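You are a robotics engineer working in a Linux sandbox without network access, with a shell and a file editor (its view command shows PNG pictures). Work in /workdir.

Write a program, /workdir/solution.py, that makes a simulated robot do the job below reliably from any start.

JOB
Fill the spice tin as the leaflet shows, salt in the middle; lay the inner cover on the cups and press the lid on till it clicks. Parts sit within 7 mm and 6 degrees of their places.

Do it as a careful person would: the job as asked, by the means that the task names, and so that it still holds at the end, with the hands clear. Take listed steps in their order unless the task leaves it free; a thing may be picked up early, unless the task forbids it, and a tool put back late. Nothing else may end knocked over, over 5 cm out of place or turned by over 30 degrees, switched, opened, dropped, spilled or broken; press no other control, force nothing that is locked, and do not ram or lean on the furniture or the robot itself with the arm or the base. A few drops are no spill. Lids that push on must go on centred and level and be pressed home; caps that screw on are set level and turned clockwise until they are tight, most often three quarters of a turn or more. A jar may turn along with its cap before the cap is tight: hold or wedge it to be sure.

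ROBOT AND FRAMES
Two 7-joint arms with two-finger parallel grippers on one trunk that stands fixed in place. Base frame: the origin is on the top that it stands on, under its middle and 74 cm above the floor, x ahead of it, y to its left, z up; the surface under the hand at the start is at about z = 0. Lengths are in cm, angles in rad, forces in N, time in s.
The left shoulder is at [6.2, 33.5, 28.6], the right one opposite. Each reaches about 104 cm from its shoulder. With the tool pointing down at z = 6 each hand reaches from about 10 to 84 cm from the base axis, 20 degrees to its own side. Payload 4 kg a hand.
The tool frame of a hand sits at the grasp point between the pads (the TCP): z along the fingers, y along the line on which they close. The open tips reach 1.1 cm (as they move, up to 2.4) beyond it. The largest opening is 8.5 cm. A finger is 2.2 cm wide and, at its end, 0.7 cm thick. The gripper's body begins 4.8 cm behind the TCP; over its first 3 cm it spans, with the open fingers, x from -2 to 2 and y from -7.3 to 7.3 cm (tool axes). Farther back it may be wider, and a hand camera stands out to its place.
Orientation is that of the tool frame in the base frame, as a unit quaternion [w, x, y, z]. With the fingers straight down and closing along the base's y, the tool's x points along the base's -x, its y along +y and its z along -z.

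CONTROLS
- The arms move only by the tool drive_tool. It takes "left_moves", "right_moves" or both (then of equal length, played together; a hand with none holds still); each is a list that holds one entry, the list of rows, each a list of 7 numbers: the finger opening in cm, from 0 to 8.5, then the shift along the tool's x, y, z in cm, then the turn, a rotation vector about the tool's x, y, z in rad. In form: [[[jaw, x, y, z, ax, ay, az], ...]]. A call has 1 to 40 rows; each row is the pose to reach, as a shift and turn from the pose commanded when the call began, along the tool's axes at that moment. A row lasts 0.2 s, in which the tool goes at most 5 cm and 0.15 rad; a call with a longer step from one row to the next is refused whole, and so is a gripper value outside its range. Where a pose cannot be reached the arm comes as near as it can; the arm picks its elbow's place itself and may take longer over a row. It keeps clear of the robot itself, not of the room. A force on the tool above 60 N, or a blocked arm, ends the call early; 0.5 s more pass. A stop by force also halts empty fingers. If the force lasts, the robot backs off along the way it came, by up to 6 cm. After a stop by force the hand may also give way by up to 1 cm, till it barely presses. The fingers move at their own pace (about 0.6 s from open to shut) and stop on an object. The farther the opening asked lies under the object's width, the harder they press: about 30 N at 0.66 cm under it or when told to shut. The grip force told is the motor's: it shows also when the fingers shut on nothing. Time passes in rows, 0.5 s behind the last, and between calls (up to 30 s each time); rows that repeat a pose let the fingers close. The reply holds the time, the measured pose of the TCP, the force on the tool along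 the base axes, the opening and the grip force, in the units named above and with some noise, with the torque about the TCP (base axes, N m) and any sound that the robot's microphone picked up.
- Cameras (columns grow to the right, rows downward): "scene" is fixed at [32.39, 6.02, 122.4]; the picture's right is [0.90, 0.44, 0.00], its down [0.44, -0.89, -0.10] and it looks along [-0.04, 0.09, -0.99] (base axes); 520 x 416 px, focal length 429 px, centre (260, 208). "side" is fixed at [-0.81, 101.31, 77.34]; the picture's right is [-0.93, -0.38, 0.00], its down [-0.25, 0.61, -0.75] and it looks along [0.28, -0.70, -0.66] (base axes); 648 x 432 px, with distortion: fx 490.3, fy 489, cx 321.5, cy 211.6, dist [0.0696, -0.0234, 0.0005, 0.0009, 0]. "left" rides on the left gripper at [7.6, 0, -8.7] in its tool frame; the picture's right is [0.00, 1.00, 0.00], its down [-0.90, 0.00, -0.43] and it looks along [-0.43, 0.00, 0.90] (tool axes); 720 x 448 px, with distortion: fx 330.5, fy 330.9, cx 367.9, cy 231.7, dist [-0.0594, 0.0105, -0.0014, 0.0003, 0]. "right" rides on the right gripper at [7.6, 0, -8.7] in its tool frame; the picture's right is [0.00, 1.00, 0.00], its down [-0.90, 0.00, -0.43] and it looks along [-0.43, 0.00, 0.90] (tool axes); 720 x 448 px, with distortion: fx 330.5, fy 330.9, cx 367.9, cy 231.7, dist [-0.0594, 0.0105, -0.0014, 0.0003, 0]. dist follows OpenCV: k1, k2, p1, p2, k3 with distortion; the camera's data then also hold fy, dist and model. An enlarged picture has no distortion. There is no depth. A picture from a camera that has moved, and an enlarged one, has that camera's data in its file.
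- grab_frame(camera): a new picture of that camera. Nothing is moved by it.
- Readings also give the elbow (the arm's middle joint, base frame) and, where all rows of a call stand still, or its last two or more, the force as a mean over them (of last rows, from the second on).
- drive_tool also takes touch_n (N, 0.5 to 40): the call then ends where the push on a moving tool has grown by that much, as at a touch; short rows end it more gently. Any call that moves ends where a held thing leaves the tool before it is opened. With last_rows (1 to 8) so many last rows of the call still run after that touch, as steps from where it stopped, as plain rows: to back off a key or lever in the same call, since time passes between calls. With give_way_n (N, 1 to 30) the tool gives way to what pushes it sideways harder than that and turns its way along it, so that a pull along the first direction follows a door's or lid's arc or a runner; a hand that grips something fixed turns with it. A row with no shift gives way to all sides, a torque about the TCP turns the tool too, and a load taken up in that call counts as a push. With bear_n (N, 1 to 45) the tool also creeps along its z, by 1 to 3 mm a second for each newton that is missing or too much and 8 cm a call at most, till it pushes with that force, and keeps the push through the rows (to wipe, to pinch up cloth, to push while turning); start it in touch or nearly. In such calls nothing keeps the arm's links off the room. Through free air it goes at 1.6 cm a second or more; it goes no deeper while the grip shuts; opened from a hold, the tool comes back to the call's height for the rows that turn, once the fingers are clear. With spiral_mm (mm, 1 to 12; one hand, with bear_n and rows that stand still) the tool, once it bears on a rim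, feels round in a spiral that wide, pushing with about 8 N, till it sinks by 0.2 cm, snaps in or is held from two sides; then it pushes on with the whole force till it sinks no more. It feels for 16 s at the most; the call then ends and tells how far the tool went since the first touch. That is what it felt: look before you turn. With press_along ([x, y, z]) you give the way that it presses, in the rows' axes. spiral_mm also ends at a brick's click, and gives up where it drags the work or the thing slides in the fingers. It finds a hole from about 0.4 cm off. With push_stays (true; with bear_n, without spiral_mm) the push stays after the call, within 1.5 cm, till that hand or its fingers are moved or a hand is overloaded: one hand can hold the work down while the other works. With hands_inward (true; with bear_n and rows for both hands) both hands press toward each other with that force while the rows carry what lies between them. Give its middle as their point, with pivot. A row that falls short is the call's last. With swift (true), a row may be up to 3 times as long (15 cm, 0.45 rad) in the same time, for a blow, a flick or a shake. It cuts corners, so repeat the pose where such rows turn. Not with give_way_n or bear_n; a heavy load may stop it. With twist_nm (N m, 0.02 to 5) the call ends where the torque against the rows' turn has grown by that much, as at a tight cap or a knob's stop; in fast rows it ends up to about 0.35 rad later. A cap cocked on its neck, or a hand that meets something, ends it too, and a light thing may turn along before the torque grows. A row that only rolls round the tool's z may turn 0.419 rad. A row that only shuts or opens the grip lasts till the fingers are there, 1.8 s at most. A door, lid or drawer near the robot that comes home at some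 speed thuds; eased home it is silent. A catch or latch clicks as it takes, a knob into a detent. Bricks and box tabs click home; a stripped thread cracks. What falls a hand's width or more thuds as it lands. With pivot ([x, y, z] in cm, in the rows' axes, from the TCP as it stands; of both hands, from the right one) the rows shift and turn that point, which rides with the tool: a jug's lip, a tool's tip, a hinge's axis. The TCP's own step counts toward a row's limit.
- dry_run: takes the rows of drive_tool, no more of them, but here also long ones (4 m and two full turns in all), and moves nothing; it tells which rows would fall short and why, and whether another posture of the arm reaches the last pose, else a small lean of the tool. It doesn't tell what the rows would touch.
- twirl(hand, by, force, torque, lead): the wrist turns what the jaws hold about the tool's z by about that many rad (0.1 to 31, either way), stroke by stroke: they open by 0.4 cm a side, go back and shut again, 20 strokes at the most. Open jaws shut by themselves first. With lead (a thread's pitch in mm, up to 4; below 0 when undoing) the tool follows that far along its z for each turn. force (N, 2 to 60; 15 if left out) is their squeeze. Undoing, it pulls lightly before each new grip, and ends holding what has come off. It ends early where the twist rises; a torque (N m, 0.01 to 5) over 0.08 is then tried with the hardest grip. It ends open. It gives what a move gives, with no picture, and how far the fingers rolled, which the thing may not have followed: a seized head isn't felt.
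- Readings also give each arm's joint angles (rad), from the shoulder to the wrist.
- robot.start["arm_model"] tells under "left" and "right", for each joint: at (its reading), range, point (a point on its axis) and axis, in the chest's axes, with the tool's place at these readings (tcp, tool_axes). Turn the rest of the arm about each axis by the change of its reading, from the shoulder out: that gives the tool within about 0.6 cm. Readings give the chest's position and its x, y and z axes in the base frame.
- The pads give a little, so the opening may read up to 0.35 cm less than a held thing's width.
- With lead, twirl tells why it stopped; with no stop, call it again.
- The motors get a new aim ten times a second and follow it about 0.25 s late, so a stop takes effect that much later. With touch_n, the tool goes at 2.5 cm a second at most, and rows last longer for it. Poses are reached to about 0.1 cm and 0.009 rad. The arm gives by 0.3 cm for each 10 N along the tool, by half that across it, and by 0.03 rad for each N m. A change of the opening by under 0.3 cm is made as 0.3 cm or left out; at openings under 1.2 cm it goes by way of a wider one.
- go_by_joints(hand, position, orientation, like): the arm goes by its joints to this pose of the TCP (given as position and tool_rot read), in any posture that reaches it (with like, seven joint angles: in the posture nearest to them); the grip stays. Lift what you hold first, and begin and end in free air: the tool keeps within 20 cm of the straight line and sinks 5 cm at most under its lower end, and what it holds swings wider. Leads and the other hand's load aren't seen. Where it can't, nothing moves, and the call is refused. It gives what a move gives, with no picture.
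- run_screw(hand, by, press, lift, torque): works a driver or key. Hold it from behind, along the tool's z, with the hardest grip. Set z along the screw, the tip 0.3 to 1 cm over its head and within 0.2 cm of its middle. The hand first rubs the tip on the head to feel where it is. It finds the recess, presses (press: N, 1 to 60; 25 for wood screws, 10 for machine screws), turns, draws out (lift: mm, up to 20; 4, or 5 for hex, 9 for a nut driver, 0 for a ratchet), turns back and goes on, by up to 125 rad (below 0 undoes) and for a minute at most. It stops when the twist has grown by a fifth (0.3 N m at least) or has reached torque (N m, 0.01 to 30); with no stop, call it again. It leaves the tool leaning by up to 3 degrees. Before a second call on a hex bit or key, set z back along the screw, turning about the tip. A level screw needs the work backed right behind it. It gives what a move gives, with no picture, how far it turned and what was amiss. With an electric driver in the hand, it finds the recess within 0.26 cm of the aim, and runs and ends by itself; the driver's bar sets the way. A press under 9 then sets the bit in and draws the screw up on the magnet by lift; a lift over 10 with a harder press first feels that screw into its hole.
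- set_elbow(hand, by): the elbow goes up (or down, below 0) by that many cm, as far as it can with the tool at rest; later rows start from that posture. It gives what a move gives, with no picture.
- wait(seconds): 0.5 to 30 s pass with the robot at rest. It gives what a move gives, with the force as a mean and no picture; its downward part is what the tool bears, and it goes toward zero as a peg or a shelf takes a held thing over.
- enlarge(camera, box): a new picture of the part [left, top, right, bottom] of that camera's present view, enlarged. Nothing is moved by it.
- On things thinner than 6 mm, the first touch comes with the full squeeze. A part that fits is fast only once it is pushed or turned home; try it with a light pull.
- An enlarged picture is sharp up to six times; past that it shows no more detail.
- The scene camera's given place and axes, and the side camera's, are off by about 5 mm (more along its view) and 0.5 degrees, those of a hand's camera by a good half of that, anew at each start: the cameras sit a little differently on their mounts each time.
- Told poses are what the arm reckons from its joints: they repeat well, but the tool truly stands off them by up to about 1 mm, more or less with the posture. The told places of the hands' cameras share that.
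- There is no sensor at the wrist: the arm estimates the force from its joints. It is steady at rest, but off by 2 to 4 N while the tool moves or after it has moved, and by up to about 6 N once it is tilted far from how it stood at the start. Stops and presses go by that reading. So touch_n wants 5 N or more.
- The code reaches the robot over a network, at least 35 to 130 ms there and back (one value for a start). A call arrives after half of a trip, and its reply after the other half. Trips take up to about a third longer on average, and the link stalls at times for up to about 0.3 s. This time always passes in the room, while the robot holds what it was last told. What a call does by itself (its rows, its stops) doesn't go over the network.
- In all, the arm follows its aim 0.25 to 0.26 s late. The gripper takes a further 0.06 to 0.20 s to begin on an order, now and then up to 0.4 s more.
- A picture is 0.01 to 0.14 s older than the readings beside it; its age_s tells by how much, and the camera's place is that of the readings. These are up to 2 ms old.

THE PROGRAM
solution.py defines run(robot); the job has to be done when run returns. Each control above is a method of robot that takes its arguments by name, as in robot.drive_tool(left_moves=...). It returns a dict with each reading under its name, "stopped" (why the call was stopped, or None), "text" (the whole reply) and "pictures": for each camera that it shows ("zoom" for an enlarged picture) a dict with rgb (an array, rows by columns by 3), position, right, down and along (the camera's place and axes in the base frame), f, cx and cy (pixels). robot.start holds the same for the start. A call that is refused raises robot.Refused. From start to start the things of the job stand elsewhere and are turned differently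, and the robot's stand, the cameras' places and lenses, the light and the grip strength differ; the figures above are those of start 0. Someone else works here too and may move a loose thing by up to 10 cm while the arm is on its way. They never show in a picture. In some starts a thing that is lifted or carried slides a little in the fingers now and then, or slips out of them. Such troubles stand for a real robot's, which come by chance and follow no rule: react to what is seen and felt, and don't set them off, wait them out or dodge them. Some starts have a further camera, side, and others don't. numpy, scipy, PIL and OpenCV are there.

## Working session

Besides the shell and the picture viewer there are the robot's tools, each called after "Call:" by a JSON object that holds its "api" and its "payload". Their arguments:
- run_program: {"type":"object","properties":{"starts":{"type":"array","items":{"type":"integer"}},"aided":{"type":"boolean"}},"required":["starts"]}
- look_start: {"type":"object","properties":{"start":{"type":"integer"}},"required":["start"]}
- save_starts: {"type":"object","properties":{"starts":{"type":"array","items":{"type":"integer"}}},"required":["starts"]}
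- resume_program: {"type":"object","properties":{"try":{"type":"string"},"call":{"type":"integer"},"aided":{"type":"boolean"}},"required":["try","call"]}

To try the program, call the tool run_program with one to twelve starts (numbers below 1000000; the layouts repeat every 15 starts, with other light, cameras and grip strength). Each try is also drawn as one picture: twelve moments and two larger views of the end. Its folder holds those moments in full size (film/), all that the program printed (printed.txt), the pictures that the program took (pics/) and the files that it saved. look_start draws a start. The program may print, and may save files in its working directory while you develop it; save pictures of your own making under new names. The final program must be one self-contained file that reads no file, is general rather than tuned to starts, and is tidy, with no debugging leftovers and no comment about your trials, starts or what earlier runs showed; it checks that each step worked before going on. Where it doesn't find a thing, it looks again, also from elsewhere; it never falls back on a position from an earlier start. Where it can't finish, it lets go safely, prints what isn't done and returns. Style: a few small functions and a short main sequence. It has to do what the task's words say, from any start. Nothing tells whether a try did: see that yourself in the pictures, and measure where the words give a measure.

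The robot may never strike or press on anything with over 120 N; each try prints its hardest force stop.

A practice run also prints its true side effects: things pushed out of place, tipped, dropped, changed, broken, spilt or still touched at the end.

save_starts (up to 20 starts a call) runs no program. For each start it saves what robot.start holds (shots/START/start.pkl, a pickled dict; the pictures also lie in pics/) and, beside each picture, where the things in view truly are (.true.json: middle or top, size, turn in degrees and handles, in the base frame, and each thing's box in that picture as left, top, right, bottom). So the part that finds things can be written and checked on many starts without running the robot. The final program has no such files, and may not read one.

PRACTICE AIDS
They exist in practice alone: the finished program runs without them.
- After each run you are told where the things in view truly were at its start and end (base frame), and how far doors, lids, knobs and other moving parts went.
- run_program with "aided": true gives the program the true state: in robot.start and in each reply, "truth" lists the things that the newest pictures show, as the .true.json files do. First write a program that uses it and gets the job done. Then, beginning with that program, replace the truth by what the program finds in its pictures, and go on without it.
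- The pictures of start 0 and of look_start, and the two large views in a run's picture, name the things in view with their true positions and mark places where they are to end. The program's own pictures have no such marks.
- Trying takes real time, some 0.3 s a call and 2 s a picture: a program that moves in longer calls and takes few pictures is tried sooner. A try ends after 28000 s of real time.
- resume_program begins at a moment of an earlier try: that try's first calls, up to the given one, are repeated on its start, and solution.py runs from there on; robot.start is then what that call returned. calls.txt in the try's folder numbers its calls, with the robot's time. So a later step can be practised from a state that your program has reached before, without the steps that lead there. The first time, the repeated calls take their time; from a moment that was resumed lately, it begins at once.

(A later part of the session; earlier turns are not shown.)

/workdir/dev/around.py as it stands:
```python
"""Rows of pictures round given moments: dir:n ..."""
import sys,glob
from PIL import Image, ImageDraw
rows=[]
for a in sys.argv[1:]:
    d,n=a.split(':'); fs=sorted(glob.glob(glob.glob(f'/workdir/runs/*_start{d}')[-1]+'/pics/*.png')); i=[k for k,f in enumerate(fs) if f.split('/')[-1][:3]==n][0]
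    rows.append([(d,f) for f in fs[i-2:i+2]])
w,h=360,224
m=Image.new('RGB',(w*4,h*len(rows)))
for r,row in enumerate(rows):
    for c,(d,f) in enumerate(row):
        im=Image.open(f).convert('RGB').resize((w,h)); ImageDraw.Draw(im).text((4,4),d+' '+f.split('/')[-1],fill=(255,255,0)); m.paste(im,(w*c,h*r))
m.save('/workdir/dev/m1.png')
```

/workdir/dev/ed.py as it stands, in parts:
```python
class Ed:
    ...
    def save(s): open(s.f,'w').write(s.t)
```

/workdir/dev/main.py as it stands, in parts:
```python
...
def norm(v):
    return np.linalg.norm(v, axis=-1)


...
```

View /workdir/dev/m1.png

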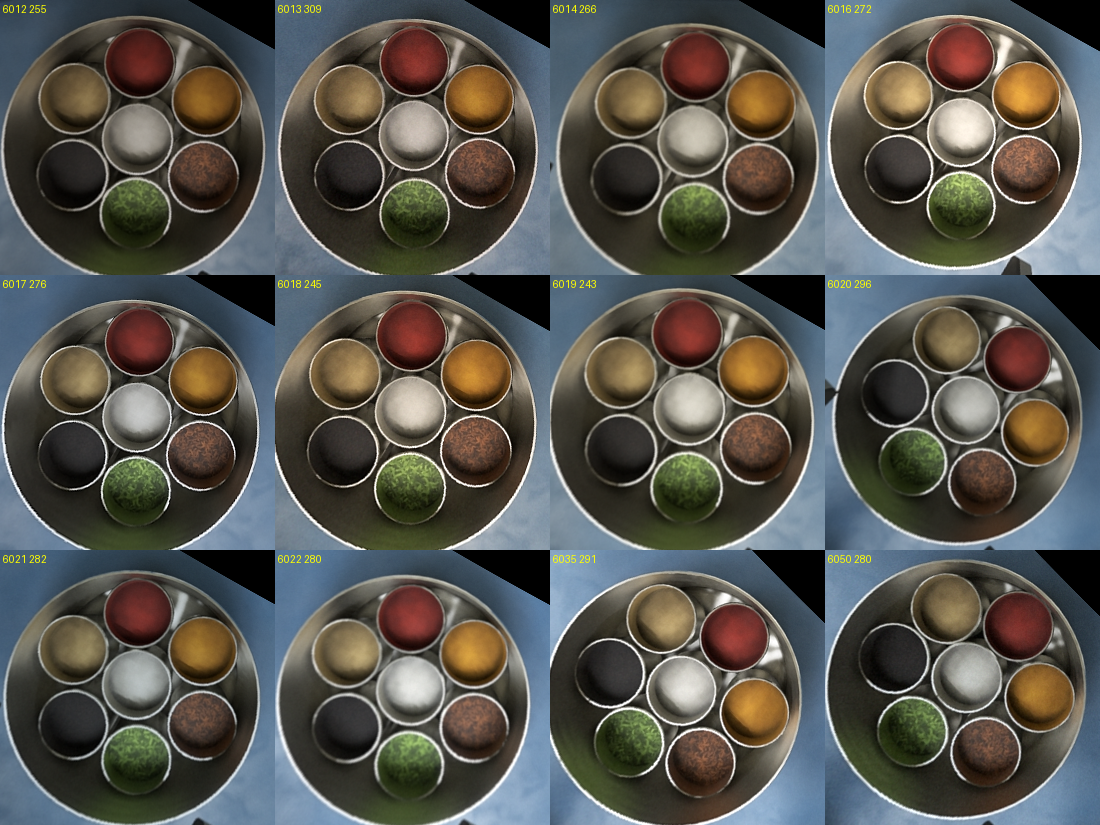

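View /workdir/runs/053_start6050/film.png

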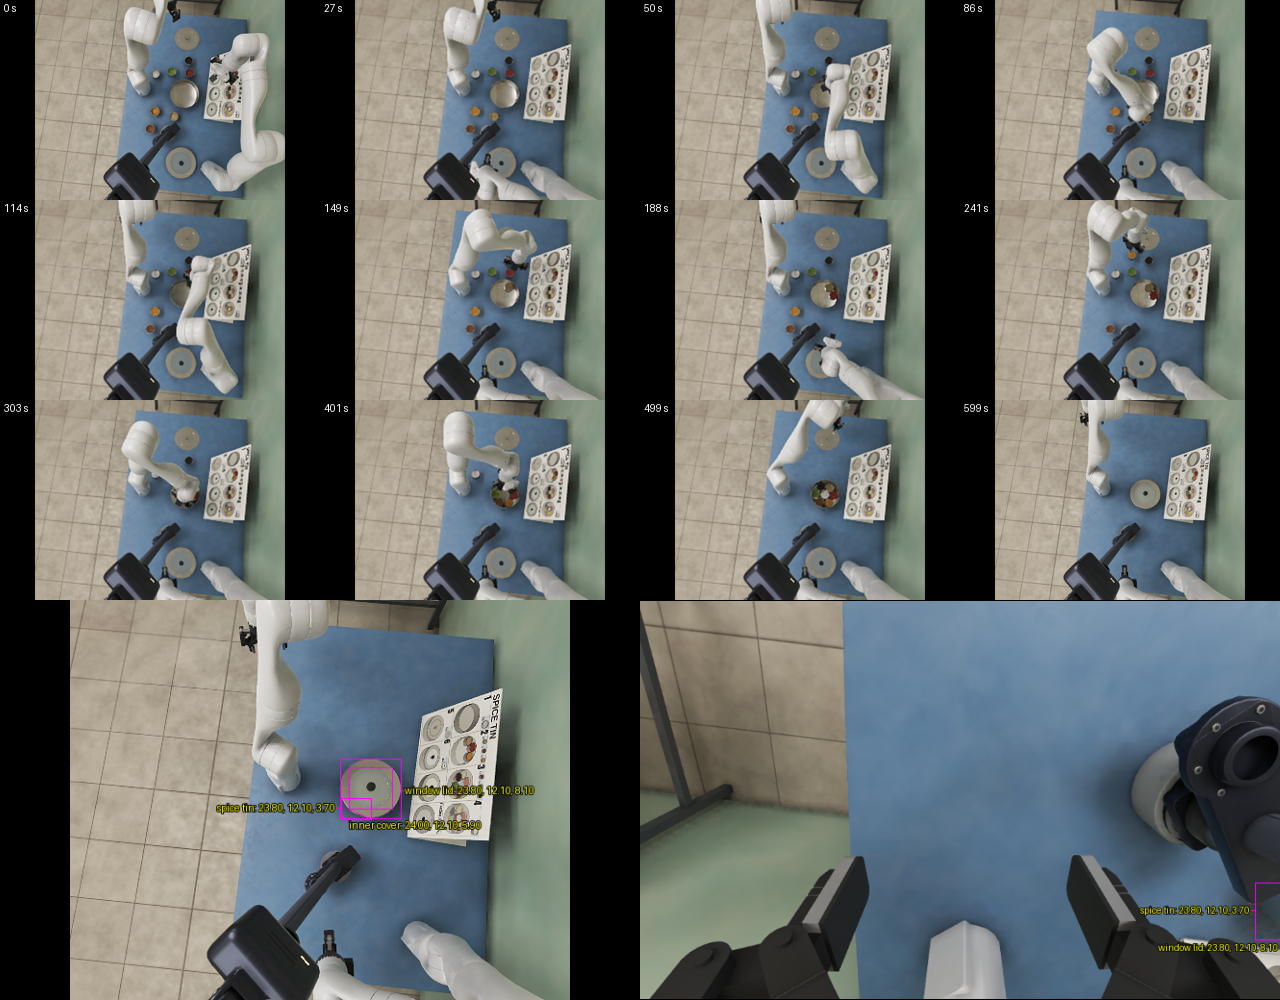

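```bash
cd /workdir; python3 dev/around.py 6013:274 6013:300 6017:118; python3 - <<'E'
import numpy as np
# end places as told by the runs: tin, then coriander chilli turmeric cumin fennel mustard, salt, cover, lid
N=None
R={6000:[(27.8,20.4),(30.6,25.5),(33.8,20.4),(30.7,15.2),(24.7,15.2),(21.9,20.6),(24.8,25.6),(27.8,20.4),(27.8,20.4),(27.8,20.4)],
6001:[(31.1,19.8),(34.2,25.0),(37.1,19.7),(33.9,14.5),(28.0,14.7),(25.1,20.0),(28.3,25.2),(31.2,20.0),(31.1,19.9),(31.1,19.8)],
6002:[(30.9,19.7),(33.8,25.0),(36.9,19.6),(33.8,14.5),(27.7,14.7),(25.0,20.0),(27.9,24.9),(30.9,19.8),(30.8,19.7),(30.9,19.7)],
6003:[(31.2,20.0),(34.2,25.2),(37.2,20.0),(34.2,14.8),(28.1,14.8),(25.3,20.2),(28.2,25.2),(31.3,20.1),(31.2,20.0),(31.2,20.0)],
6004:[(31.2,19.6),(34.4,24.7),(37.3,19.5),(34.1,14.4),(28.3,14.3),(25.3,19.6),(28.3,24.8),(31.2,19.6),(31.2,19.6),(31.2,19.6)],
6005:[(23.7,12.4),(29.6,14.1),(28.0,8.3),(22.3,6.7),(18.0,11.0),(19.7,16.8),(25.3,18.2),N,(23.8,12.4),(23.7,12.4)],
6006:[(29.9,19.0),(32.8,24.1),(35.8,18.9),(32.9,13.8),(26.8,13.8),(23.9,19.0),(26.9,24.1),N,(29.8,18.9),(29.9,19.0)],
6007:[(33.6,20.0),(36.6,25.1),(39.6,19.7),(36.4,14.7),(30.3,15.0),(27.6,20.2),(30.8,25.3),N,(33.7,20.0),(33.6,20.0)],
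6008:[(31.3,19.6),(34.3,24.7),(37.3,19.4),N,N,(25.2,19.6),(28.3,24.8),(31.3,19.6),(31.2,19.5),(31.3,19.6)],
6009:[(31.5,19.8),(34.4,25.1),(37.5,19.9),(34.4,14.6),(28.4,14.6),(25.7,19.8),(28.5,25.0),(31.7,19.9),(31.5,19.8),(31.5,19.8)],
6010:[(33.2,20.9),(36.0,26.1),(39.1,21.0),(36.0,15.6),N,(27.2,21.0),(30.2,26.1),(33.2,20.9),(33.3,20.9),(33.2,20.9)],
6011:[(34.9,20.9),(37.8,26.1),(40.9,21.0),(37.9,15.7),(31.8,15.8),(28.9,21.0),(31.9,26.2),(34.9,21.0),(34.9,20.9),(34.9,20.9)],
6012:[(32.1,21.3),(35.1,26.5),(37.9,21.3),(34.9,16.1),(29.0,16.3),(26.1,21.7),(29.1,26.6),(31.9,21.5),(32.0,21.4),(32.1,21.3)],
6013:[(28.6,21.1),(31.7,26.2),(34.7,21.1),(31.6,15.9),(25.8,15.9),(22.6,21.1),(25.6,26.3),(28.8,21.1),(28.7,21.2),(28.6,21.1)],
6014:[(31.5,20.0),(34.6,24.9),(37.5,19.8),(34.4,14.7),(28.6,14.9),(25.5,20.0),(28.6,25.3),(31.6,20.0),(31.6,20.1),(31.5,20.0)],
6020:[(23.8,12.5),(29.6,14.0),(28.0,8.2),(22.0,6.8),(17.9,11.1),(19.6,16.8),(25.2,18.3),N,(23.7,12.4),(23.8,12.5)],
6035:[(23.6,12.6),(29.3,14.3),(27.8,8.5),(21.8,6.9),(17.8,11.2),(19.4,16.9),(25.0,18.4),N,(23.6,12.7),(23.6,12.6)],
6050:[(23.8,12.1),(29.5,13.6),(28.1,7.9),(22.5,6.2),(18.1,10.5),(19.8,16.3),(25.6,17.8),N,(24.0,12.1),(23.8,12.1)],
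6016:[(31.2,20.0),(34.2,25.2),(37.2,20.1),(34.2,14.8),(28.2,14.9),(25.2,20.1),(28.2,25.1),N,(31.3,20.1),(31.2,20.0)],
6017:[(30.9,19.8),(33.9,24.8),(37.0,19.7),(33.8,14.5),(27.8,14.7),(25.0,19.9),(27.9,25.0),(30.9,19.8),(30.9,19.8),(30.9,19.8)],
6018:[(31.1,19.9),(34.1,25.0),(37.1,19.8),(34.0,14.7),(28.1,14.8),(25.2,19.9),(28.1,25.1),(31.2,19.9),(31.0,19.9),(31.1,19.9)],
6019:[(31.3,19.5),(34.3,24.7),(37.4,19.5),(34.4,14.4),(28.4,14.2),(25.3,19.6),(28.3,24.7),(31.5,19.4),(31.4,19.5),(31.3,19.5)],
6021:[(29.8,19.1),(32.9,24.3),(35.9,19.0),(32.8,13.9),(26.8,13.9),(24.0,19.2),(26.9,24.3),(30.1,19.2),(29.9,19.1),(29.8,19.1)],
6022:[(33.4,19.7),(36.5,24.9),(39.3,19.6),(36.4,14.6),(30.4,14.5),(27.4,19.8),(30.4,24.9),(33.5,19.7),(33.4,19.6),(33.4,19.7)]}
turn={0:-94,1:-87,2:-98,3:-83,4:-89,5:-137,6:-92,7:-92,8:-91,9:-92,10:-87,11:-87,12:-88,13:-91,14:-91}
def worst(v,back):
    w=[6*np.array([np.cos(a),np.sin(a)]) for a in np.radians(back+60-60*np.arange(6))]+[np.zeros(2)]*3
    return max(np.linalg.norm(np.array(p)-v[0]-q) for p,q in zip(v[1:],w) if p)
for s,v in R.items(): print(s,'table frame %.2f'%worst(v,-45 if s%15==5 else 0),'tin frame %.2f'%worst(v,turn[s%15]+90))
E
```

```text
6000 table frame 0.22 tin frame 0.57
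6001 table frame 0.29 tin frame 0.60
6002 table frame 0.32 tin frame 0.98
6003 table frame 0.22 tin frame 0.93
6004 table frame 0.22 tin frame 0.33
6005 table frame 0.29 tin frame 0.36
6006 table frame 0.14 tin frame 0.28
6007 table frame 0.36 tin frame 0.18
6008 table frame 0.20 tin frame 0.15
6009 table frame 0.22 tin frame 0.35
6010 table frame 0.23 tin frame 0.54
6011 table frame 0.14 tin frame 0.45
6012 table frame 0.40 tin frame 0.61
6013 table frame 0.20 tin frame 0.30
6014 table frame 0.31 tin frame 0.24
6020 table frame 0.26 tin frame 0.36
6035 table frame 0.26 tin frame 0.38
6050 table frame 0.27 tin frame 0.48
6016 table frame 0.14 tin frame 0.41
6017 table frame 0.20 tin frame 0.84
6018 table frame 0.10 tin frame 0.83
6019 table frame 0.22 tin frame 0.22
6021 table frame 0.32 tin frame 0.32
6022 table frame 0.14 tin frame 0.27
```

View /workdir/dev/m1.png

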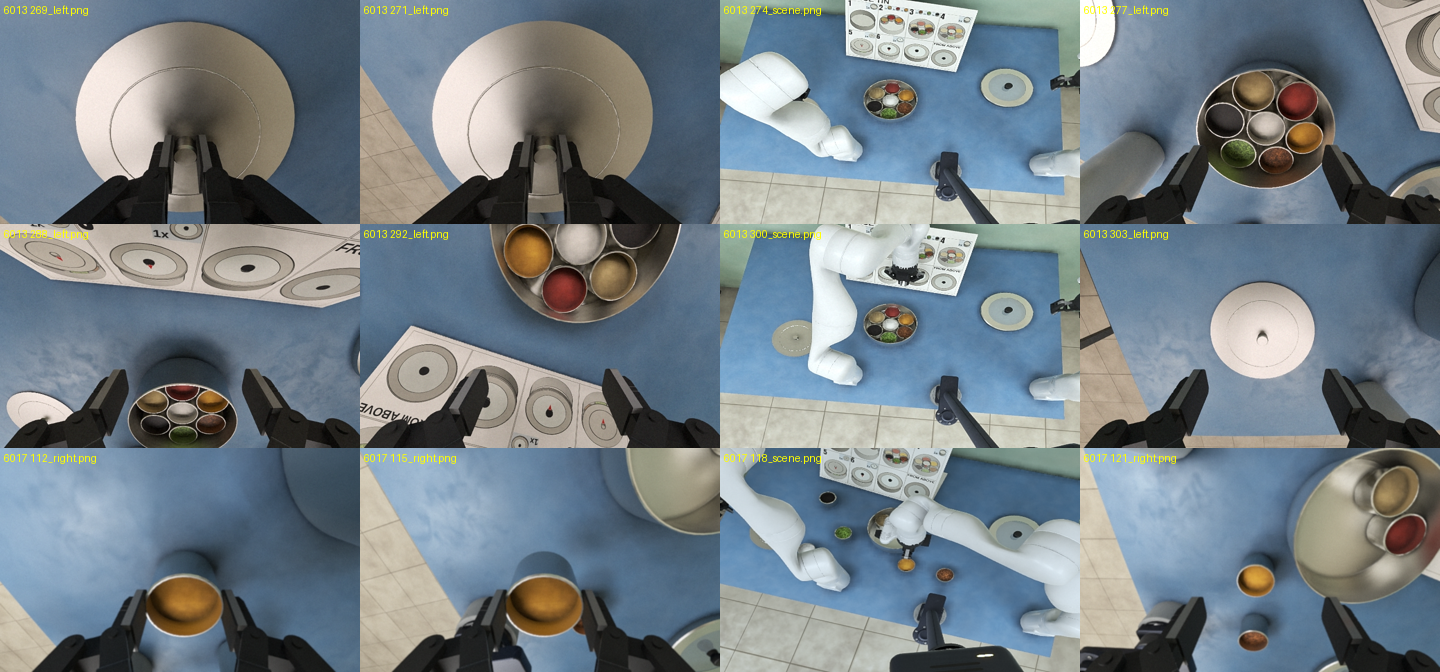

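Call:
{"api": "look_start", "payload": {"start": 2}}

```text
clock: 0.0
left_position: [35.03, 52.01, 34.75]
left_tool_rot: [0.0, 0.0, 1.0, 0.0]
left_wrist_force: [0.0, 0.0, 0.0]
left_wrist_torque: [0.0, 0.0, 0.0]
left_grip_width: 8.51
left_finger_force: 0.1
left_joint angles: [-0.22, 0.08, 0.401, 1.649, -0.031, 1.419, -2.517]
left_elbow: [9.4, 34.41, 70.5]
right_position: [37.63, 1.33, 33.28]
right_tool_rot: [0.0, 0.002, 1.0, 0.001]
right_wrist_force: [0.0, 0.0, 0.0]
right_wrist_torque: [0.0, 0.0, 0.0]
right_grip_width: 8.51
right_finger_force: 0.0
right_joint angles: [0.815, 0.375, -0.012, 1.307, 0.003, 1.457, 2.313]
right_elbow: [17.0, -22.1, 67.7]
chest position: [0.01, -0.0, 28.59]
chest axes: [[1.0, -0.0004, 0.0], [0.0004, 1.0, 0.0], [0.0, 0.0, 1.0]]
pictures: runs/054_start2/pics/000_scene.png, runs/054_start2/pics/000_right.png, runs/054_start2/pics/000_left.png, runs/054_start2/pics/000_side.png
```

```bash
cd /workdir; ls pics | head; ls runs | head -20; ls runs/00[0-3]*/pics | head -60; ls shots/2 shots/2/pics; cat shots/2/pics/000_scene.true.json | head -c 2500
```

```text
002_start0
003_start0
004_start0
005_start0
006_start5
007_start0
008_start1
008_start11
008_start2
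008_start3
008_start4
008_start5
009_start11
009_start2
009_start3
009_start7
009_start8
009_start9
010_start0
012_start0
runs/002_start0/pics:
000_left.json
000_left.png
000_right.json
000_right.png
000_scene.json
000_scene.png
000_side.json
000_side.png
001_zoom.json
001_zoom.png
002_zoom.json
002_zoom.png
003_zoom.json
003_zoom.png
004_zoom.json
004_zoom.png
005_zoom.json
005_zoom.png
006_zoom.json
006_zoom.png
007_zoom.json
007_zoom.png
008_zoom.json
008_zoom.png
009_zoom.json
009_zoom.png

runs/003_start0/pics:
000_left.json
000_left.png
000_right.json
000_right.png
000_scene.json
000_scene.png
000_side.json
000_side.png
012_left.json
012_left.png
013_zoom.json
013_zoom.png
shots/2:
pics
start.pkl

shots/2/pics:
000_left.json
000_left.png
000_left.true.json
000_right.json
000_right.png
000_right.true.json
000_scene.json
000_scene.png
000_scene.true.json
000_side.json
000_side.png
000_side.true.json
{"time_s": 0.0, "things": [{"name": "spice tin", "centre": [30.9, 19.6, 3.7], "size": [18.3, 18.3, 7.4], "yaw": -97.0, "tilt": 0, "foot_top_z": [0.0, 7.4], "box": [227, 206, 302, 280]}, {"name": "salt cup", "centre": [14.9, 45.2, 2.3], "size": [5.7, 5.7, 4.5], "yaw": -92.0, "tilt": 0, "foot_top_z": [0.0, 4.5], "box": [301, 125, 325, 149]}, {"name": "turmeric cup", "centre": [12.8, 11.3, 2.3], "size": [5.7, 5.7, 4.5], "yaw": -114.0, "tilt": 0, "foot_top_z": [0.0, 4.5], "box": [186, 190, 210, 213]}, {"name": "chilli cup", "centre": [34.4, 35.1, 2.3], "size": [5.7, 5.7, 4.5], "yaw": -100.0, "tilt": 0, "foot_top_z": [0.0, 4.5], "box": [310, 210, 334, 232]}, {"name": "coriander cup", "centre": [38.5, 3.1, 2.3], "size": [5.7, 5.7, 4.5], "yaw": -101.0, "tilt": 0, "foot_top_z": [0.0, 4.5], "box": [214, 292, 237, 312]}, {"name": "mustard seed cup", "centre": [39.2, 46.1, 2.3], "size":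 [5.7, 5.7, 4.5], "yaw": -106.0, "tilt": 0, "foot_top_z": [0.0, 4.5], "box": [355, 201, 381, 224]}, {"name": "fennel cup", "centre": [25.1, 36.0, 2.3], "size": [5.7, 5.7, 4.5], "yaw": -70.0, "tilt": 0, "foot_top_z": [0.0, 4.5], "box": [294, 177, 317, 201]}, {"name": "cumin cup", "centre": [16.5, -0.7, 2.3], "size": [5.7, 5.7, 4.5], "yaw": -99.0, "tilt": 0, "foot_top_z": [0.0, 4.5], "box": [154, 228, 179, 250]}, {"name": "inner cover", "centre": [20.9, 60.0, 1.0], "size": [17.3, 17.3, 1.9], "yaw": -98.0, "tilt": 0, "foot_top_z": [0.0, 1.9], "box": [338, 96, 403, 160]}, {"name": "window lid", "centre": [40.5, -19.8, 1.9], "size": [19.2, 19.2, 3.8], "yaw": -98.0, "tilt": 0, "foot_top_z": [0.0, 3.8], "box": [119, 325, 154, 385]}, {"name": "leaflet", "centre": [57.4, 31.7, 13.3], "size": [42.0, 19.3, 26.5], "yaw": -97.0, "tilt": 0, "foot_top_z": [0.0, 26.5], "box": [270, 234, 494, 394]}]}
```

```bash
cd /workdir; python3 - <<'E'
from PIL import Image
import glob
fs=sorted(glob.glob('runs/002_start0/pics/00*_zoom.png'))+sorted(glob.glob('runs/003_start0/pics/*_zoom.png'))
print([(f,Image.open(f).size) for f in fs])
m=Image.new('RGB',(1500,300*((len(fs)+3)//4)))
for i,f in enumerate(fs):
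    im=Image.open(f).convert('RGB'); im.thumbnail((375,300)); m.paste(im,(375*(i%4),300*(i//4)))
m.save('dev/m2.png')
E
```

```text
[('runs/002_start0/pics/001_zoom.png', (520, 416)), ('runs/002_start0/pics/002_zoom.png', (648, 436)), ('runs/002_start0/pics/003_zoom.png', (720, 450)), ('runs/002_start0/pics/004_zoom.png', (720, 450)), ('runs/002_start0/pics/005_zoom.png', (720, 450)), ('runs/002_start0/pics/006_zoom.png', (720, 450)), ('runs/002_start0/pics/007_zoom.png', (648, 436)), ('runs/002_start0/pics/008_zoom.png', (648, 436)), ('runs/002_start0/pics/009_zoom.png', (648, 436)), ('runs/003_start0/pics/013_zoom.png', (520, 416))]
```

View /workdir/runs/054_start2/pics/000_right.png

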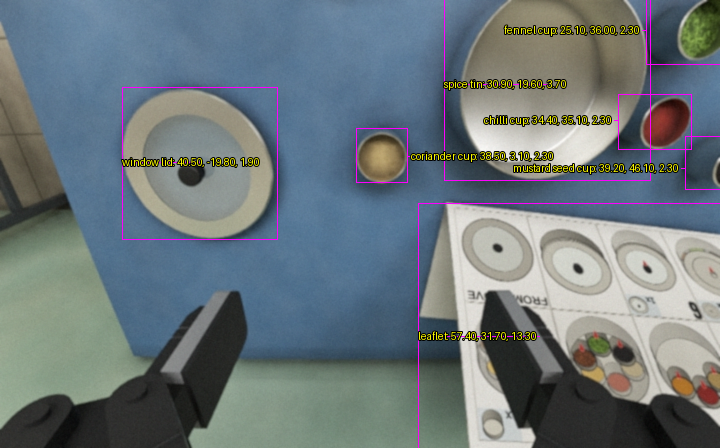

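View /workdir/dev/m2.png

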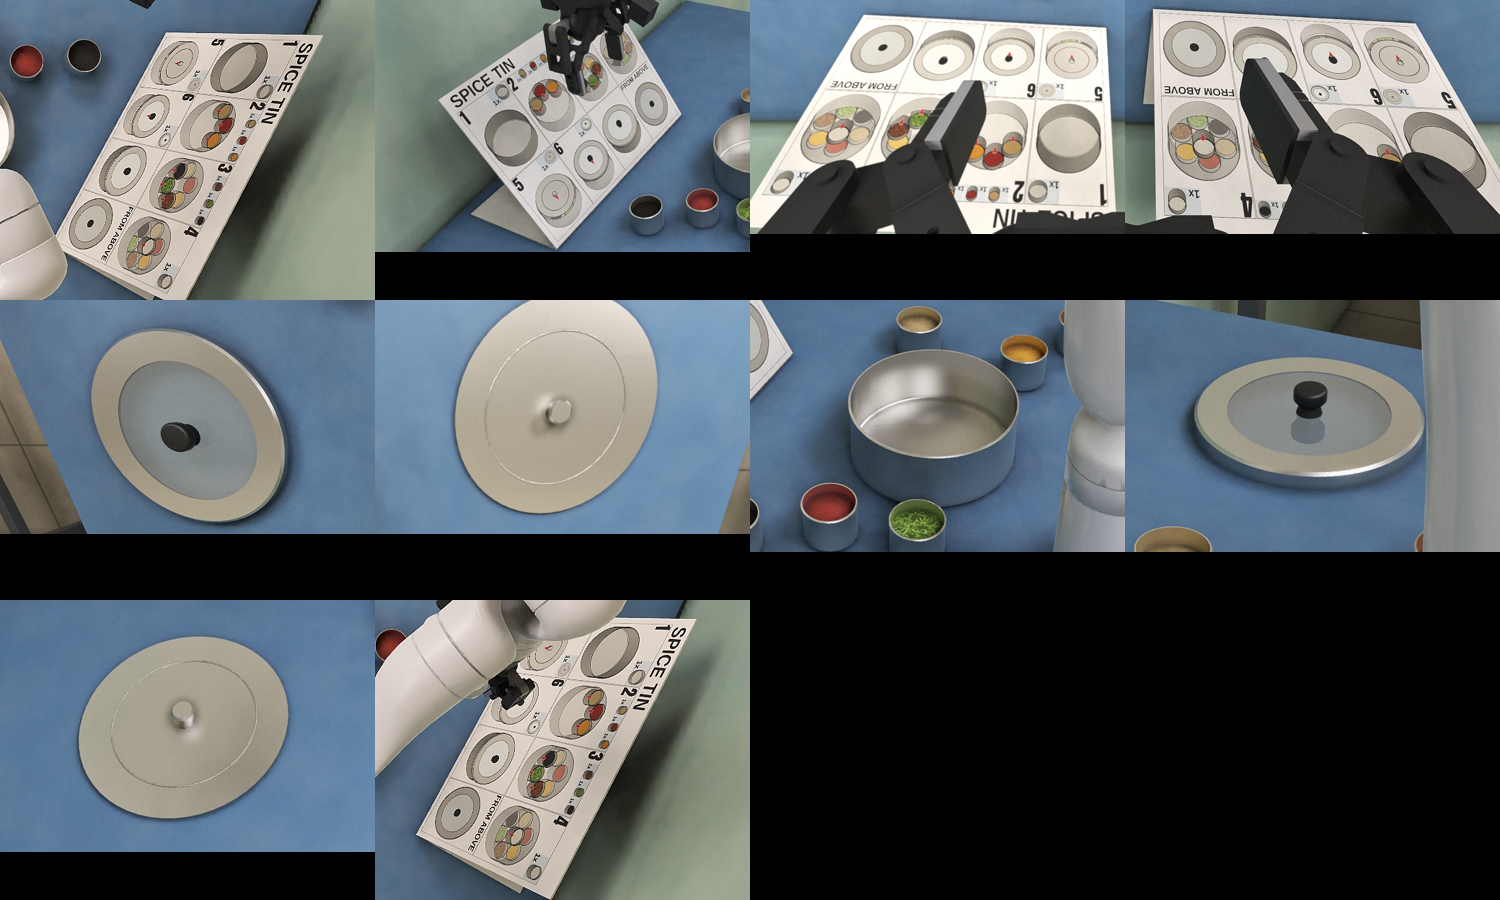

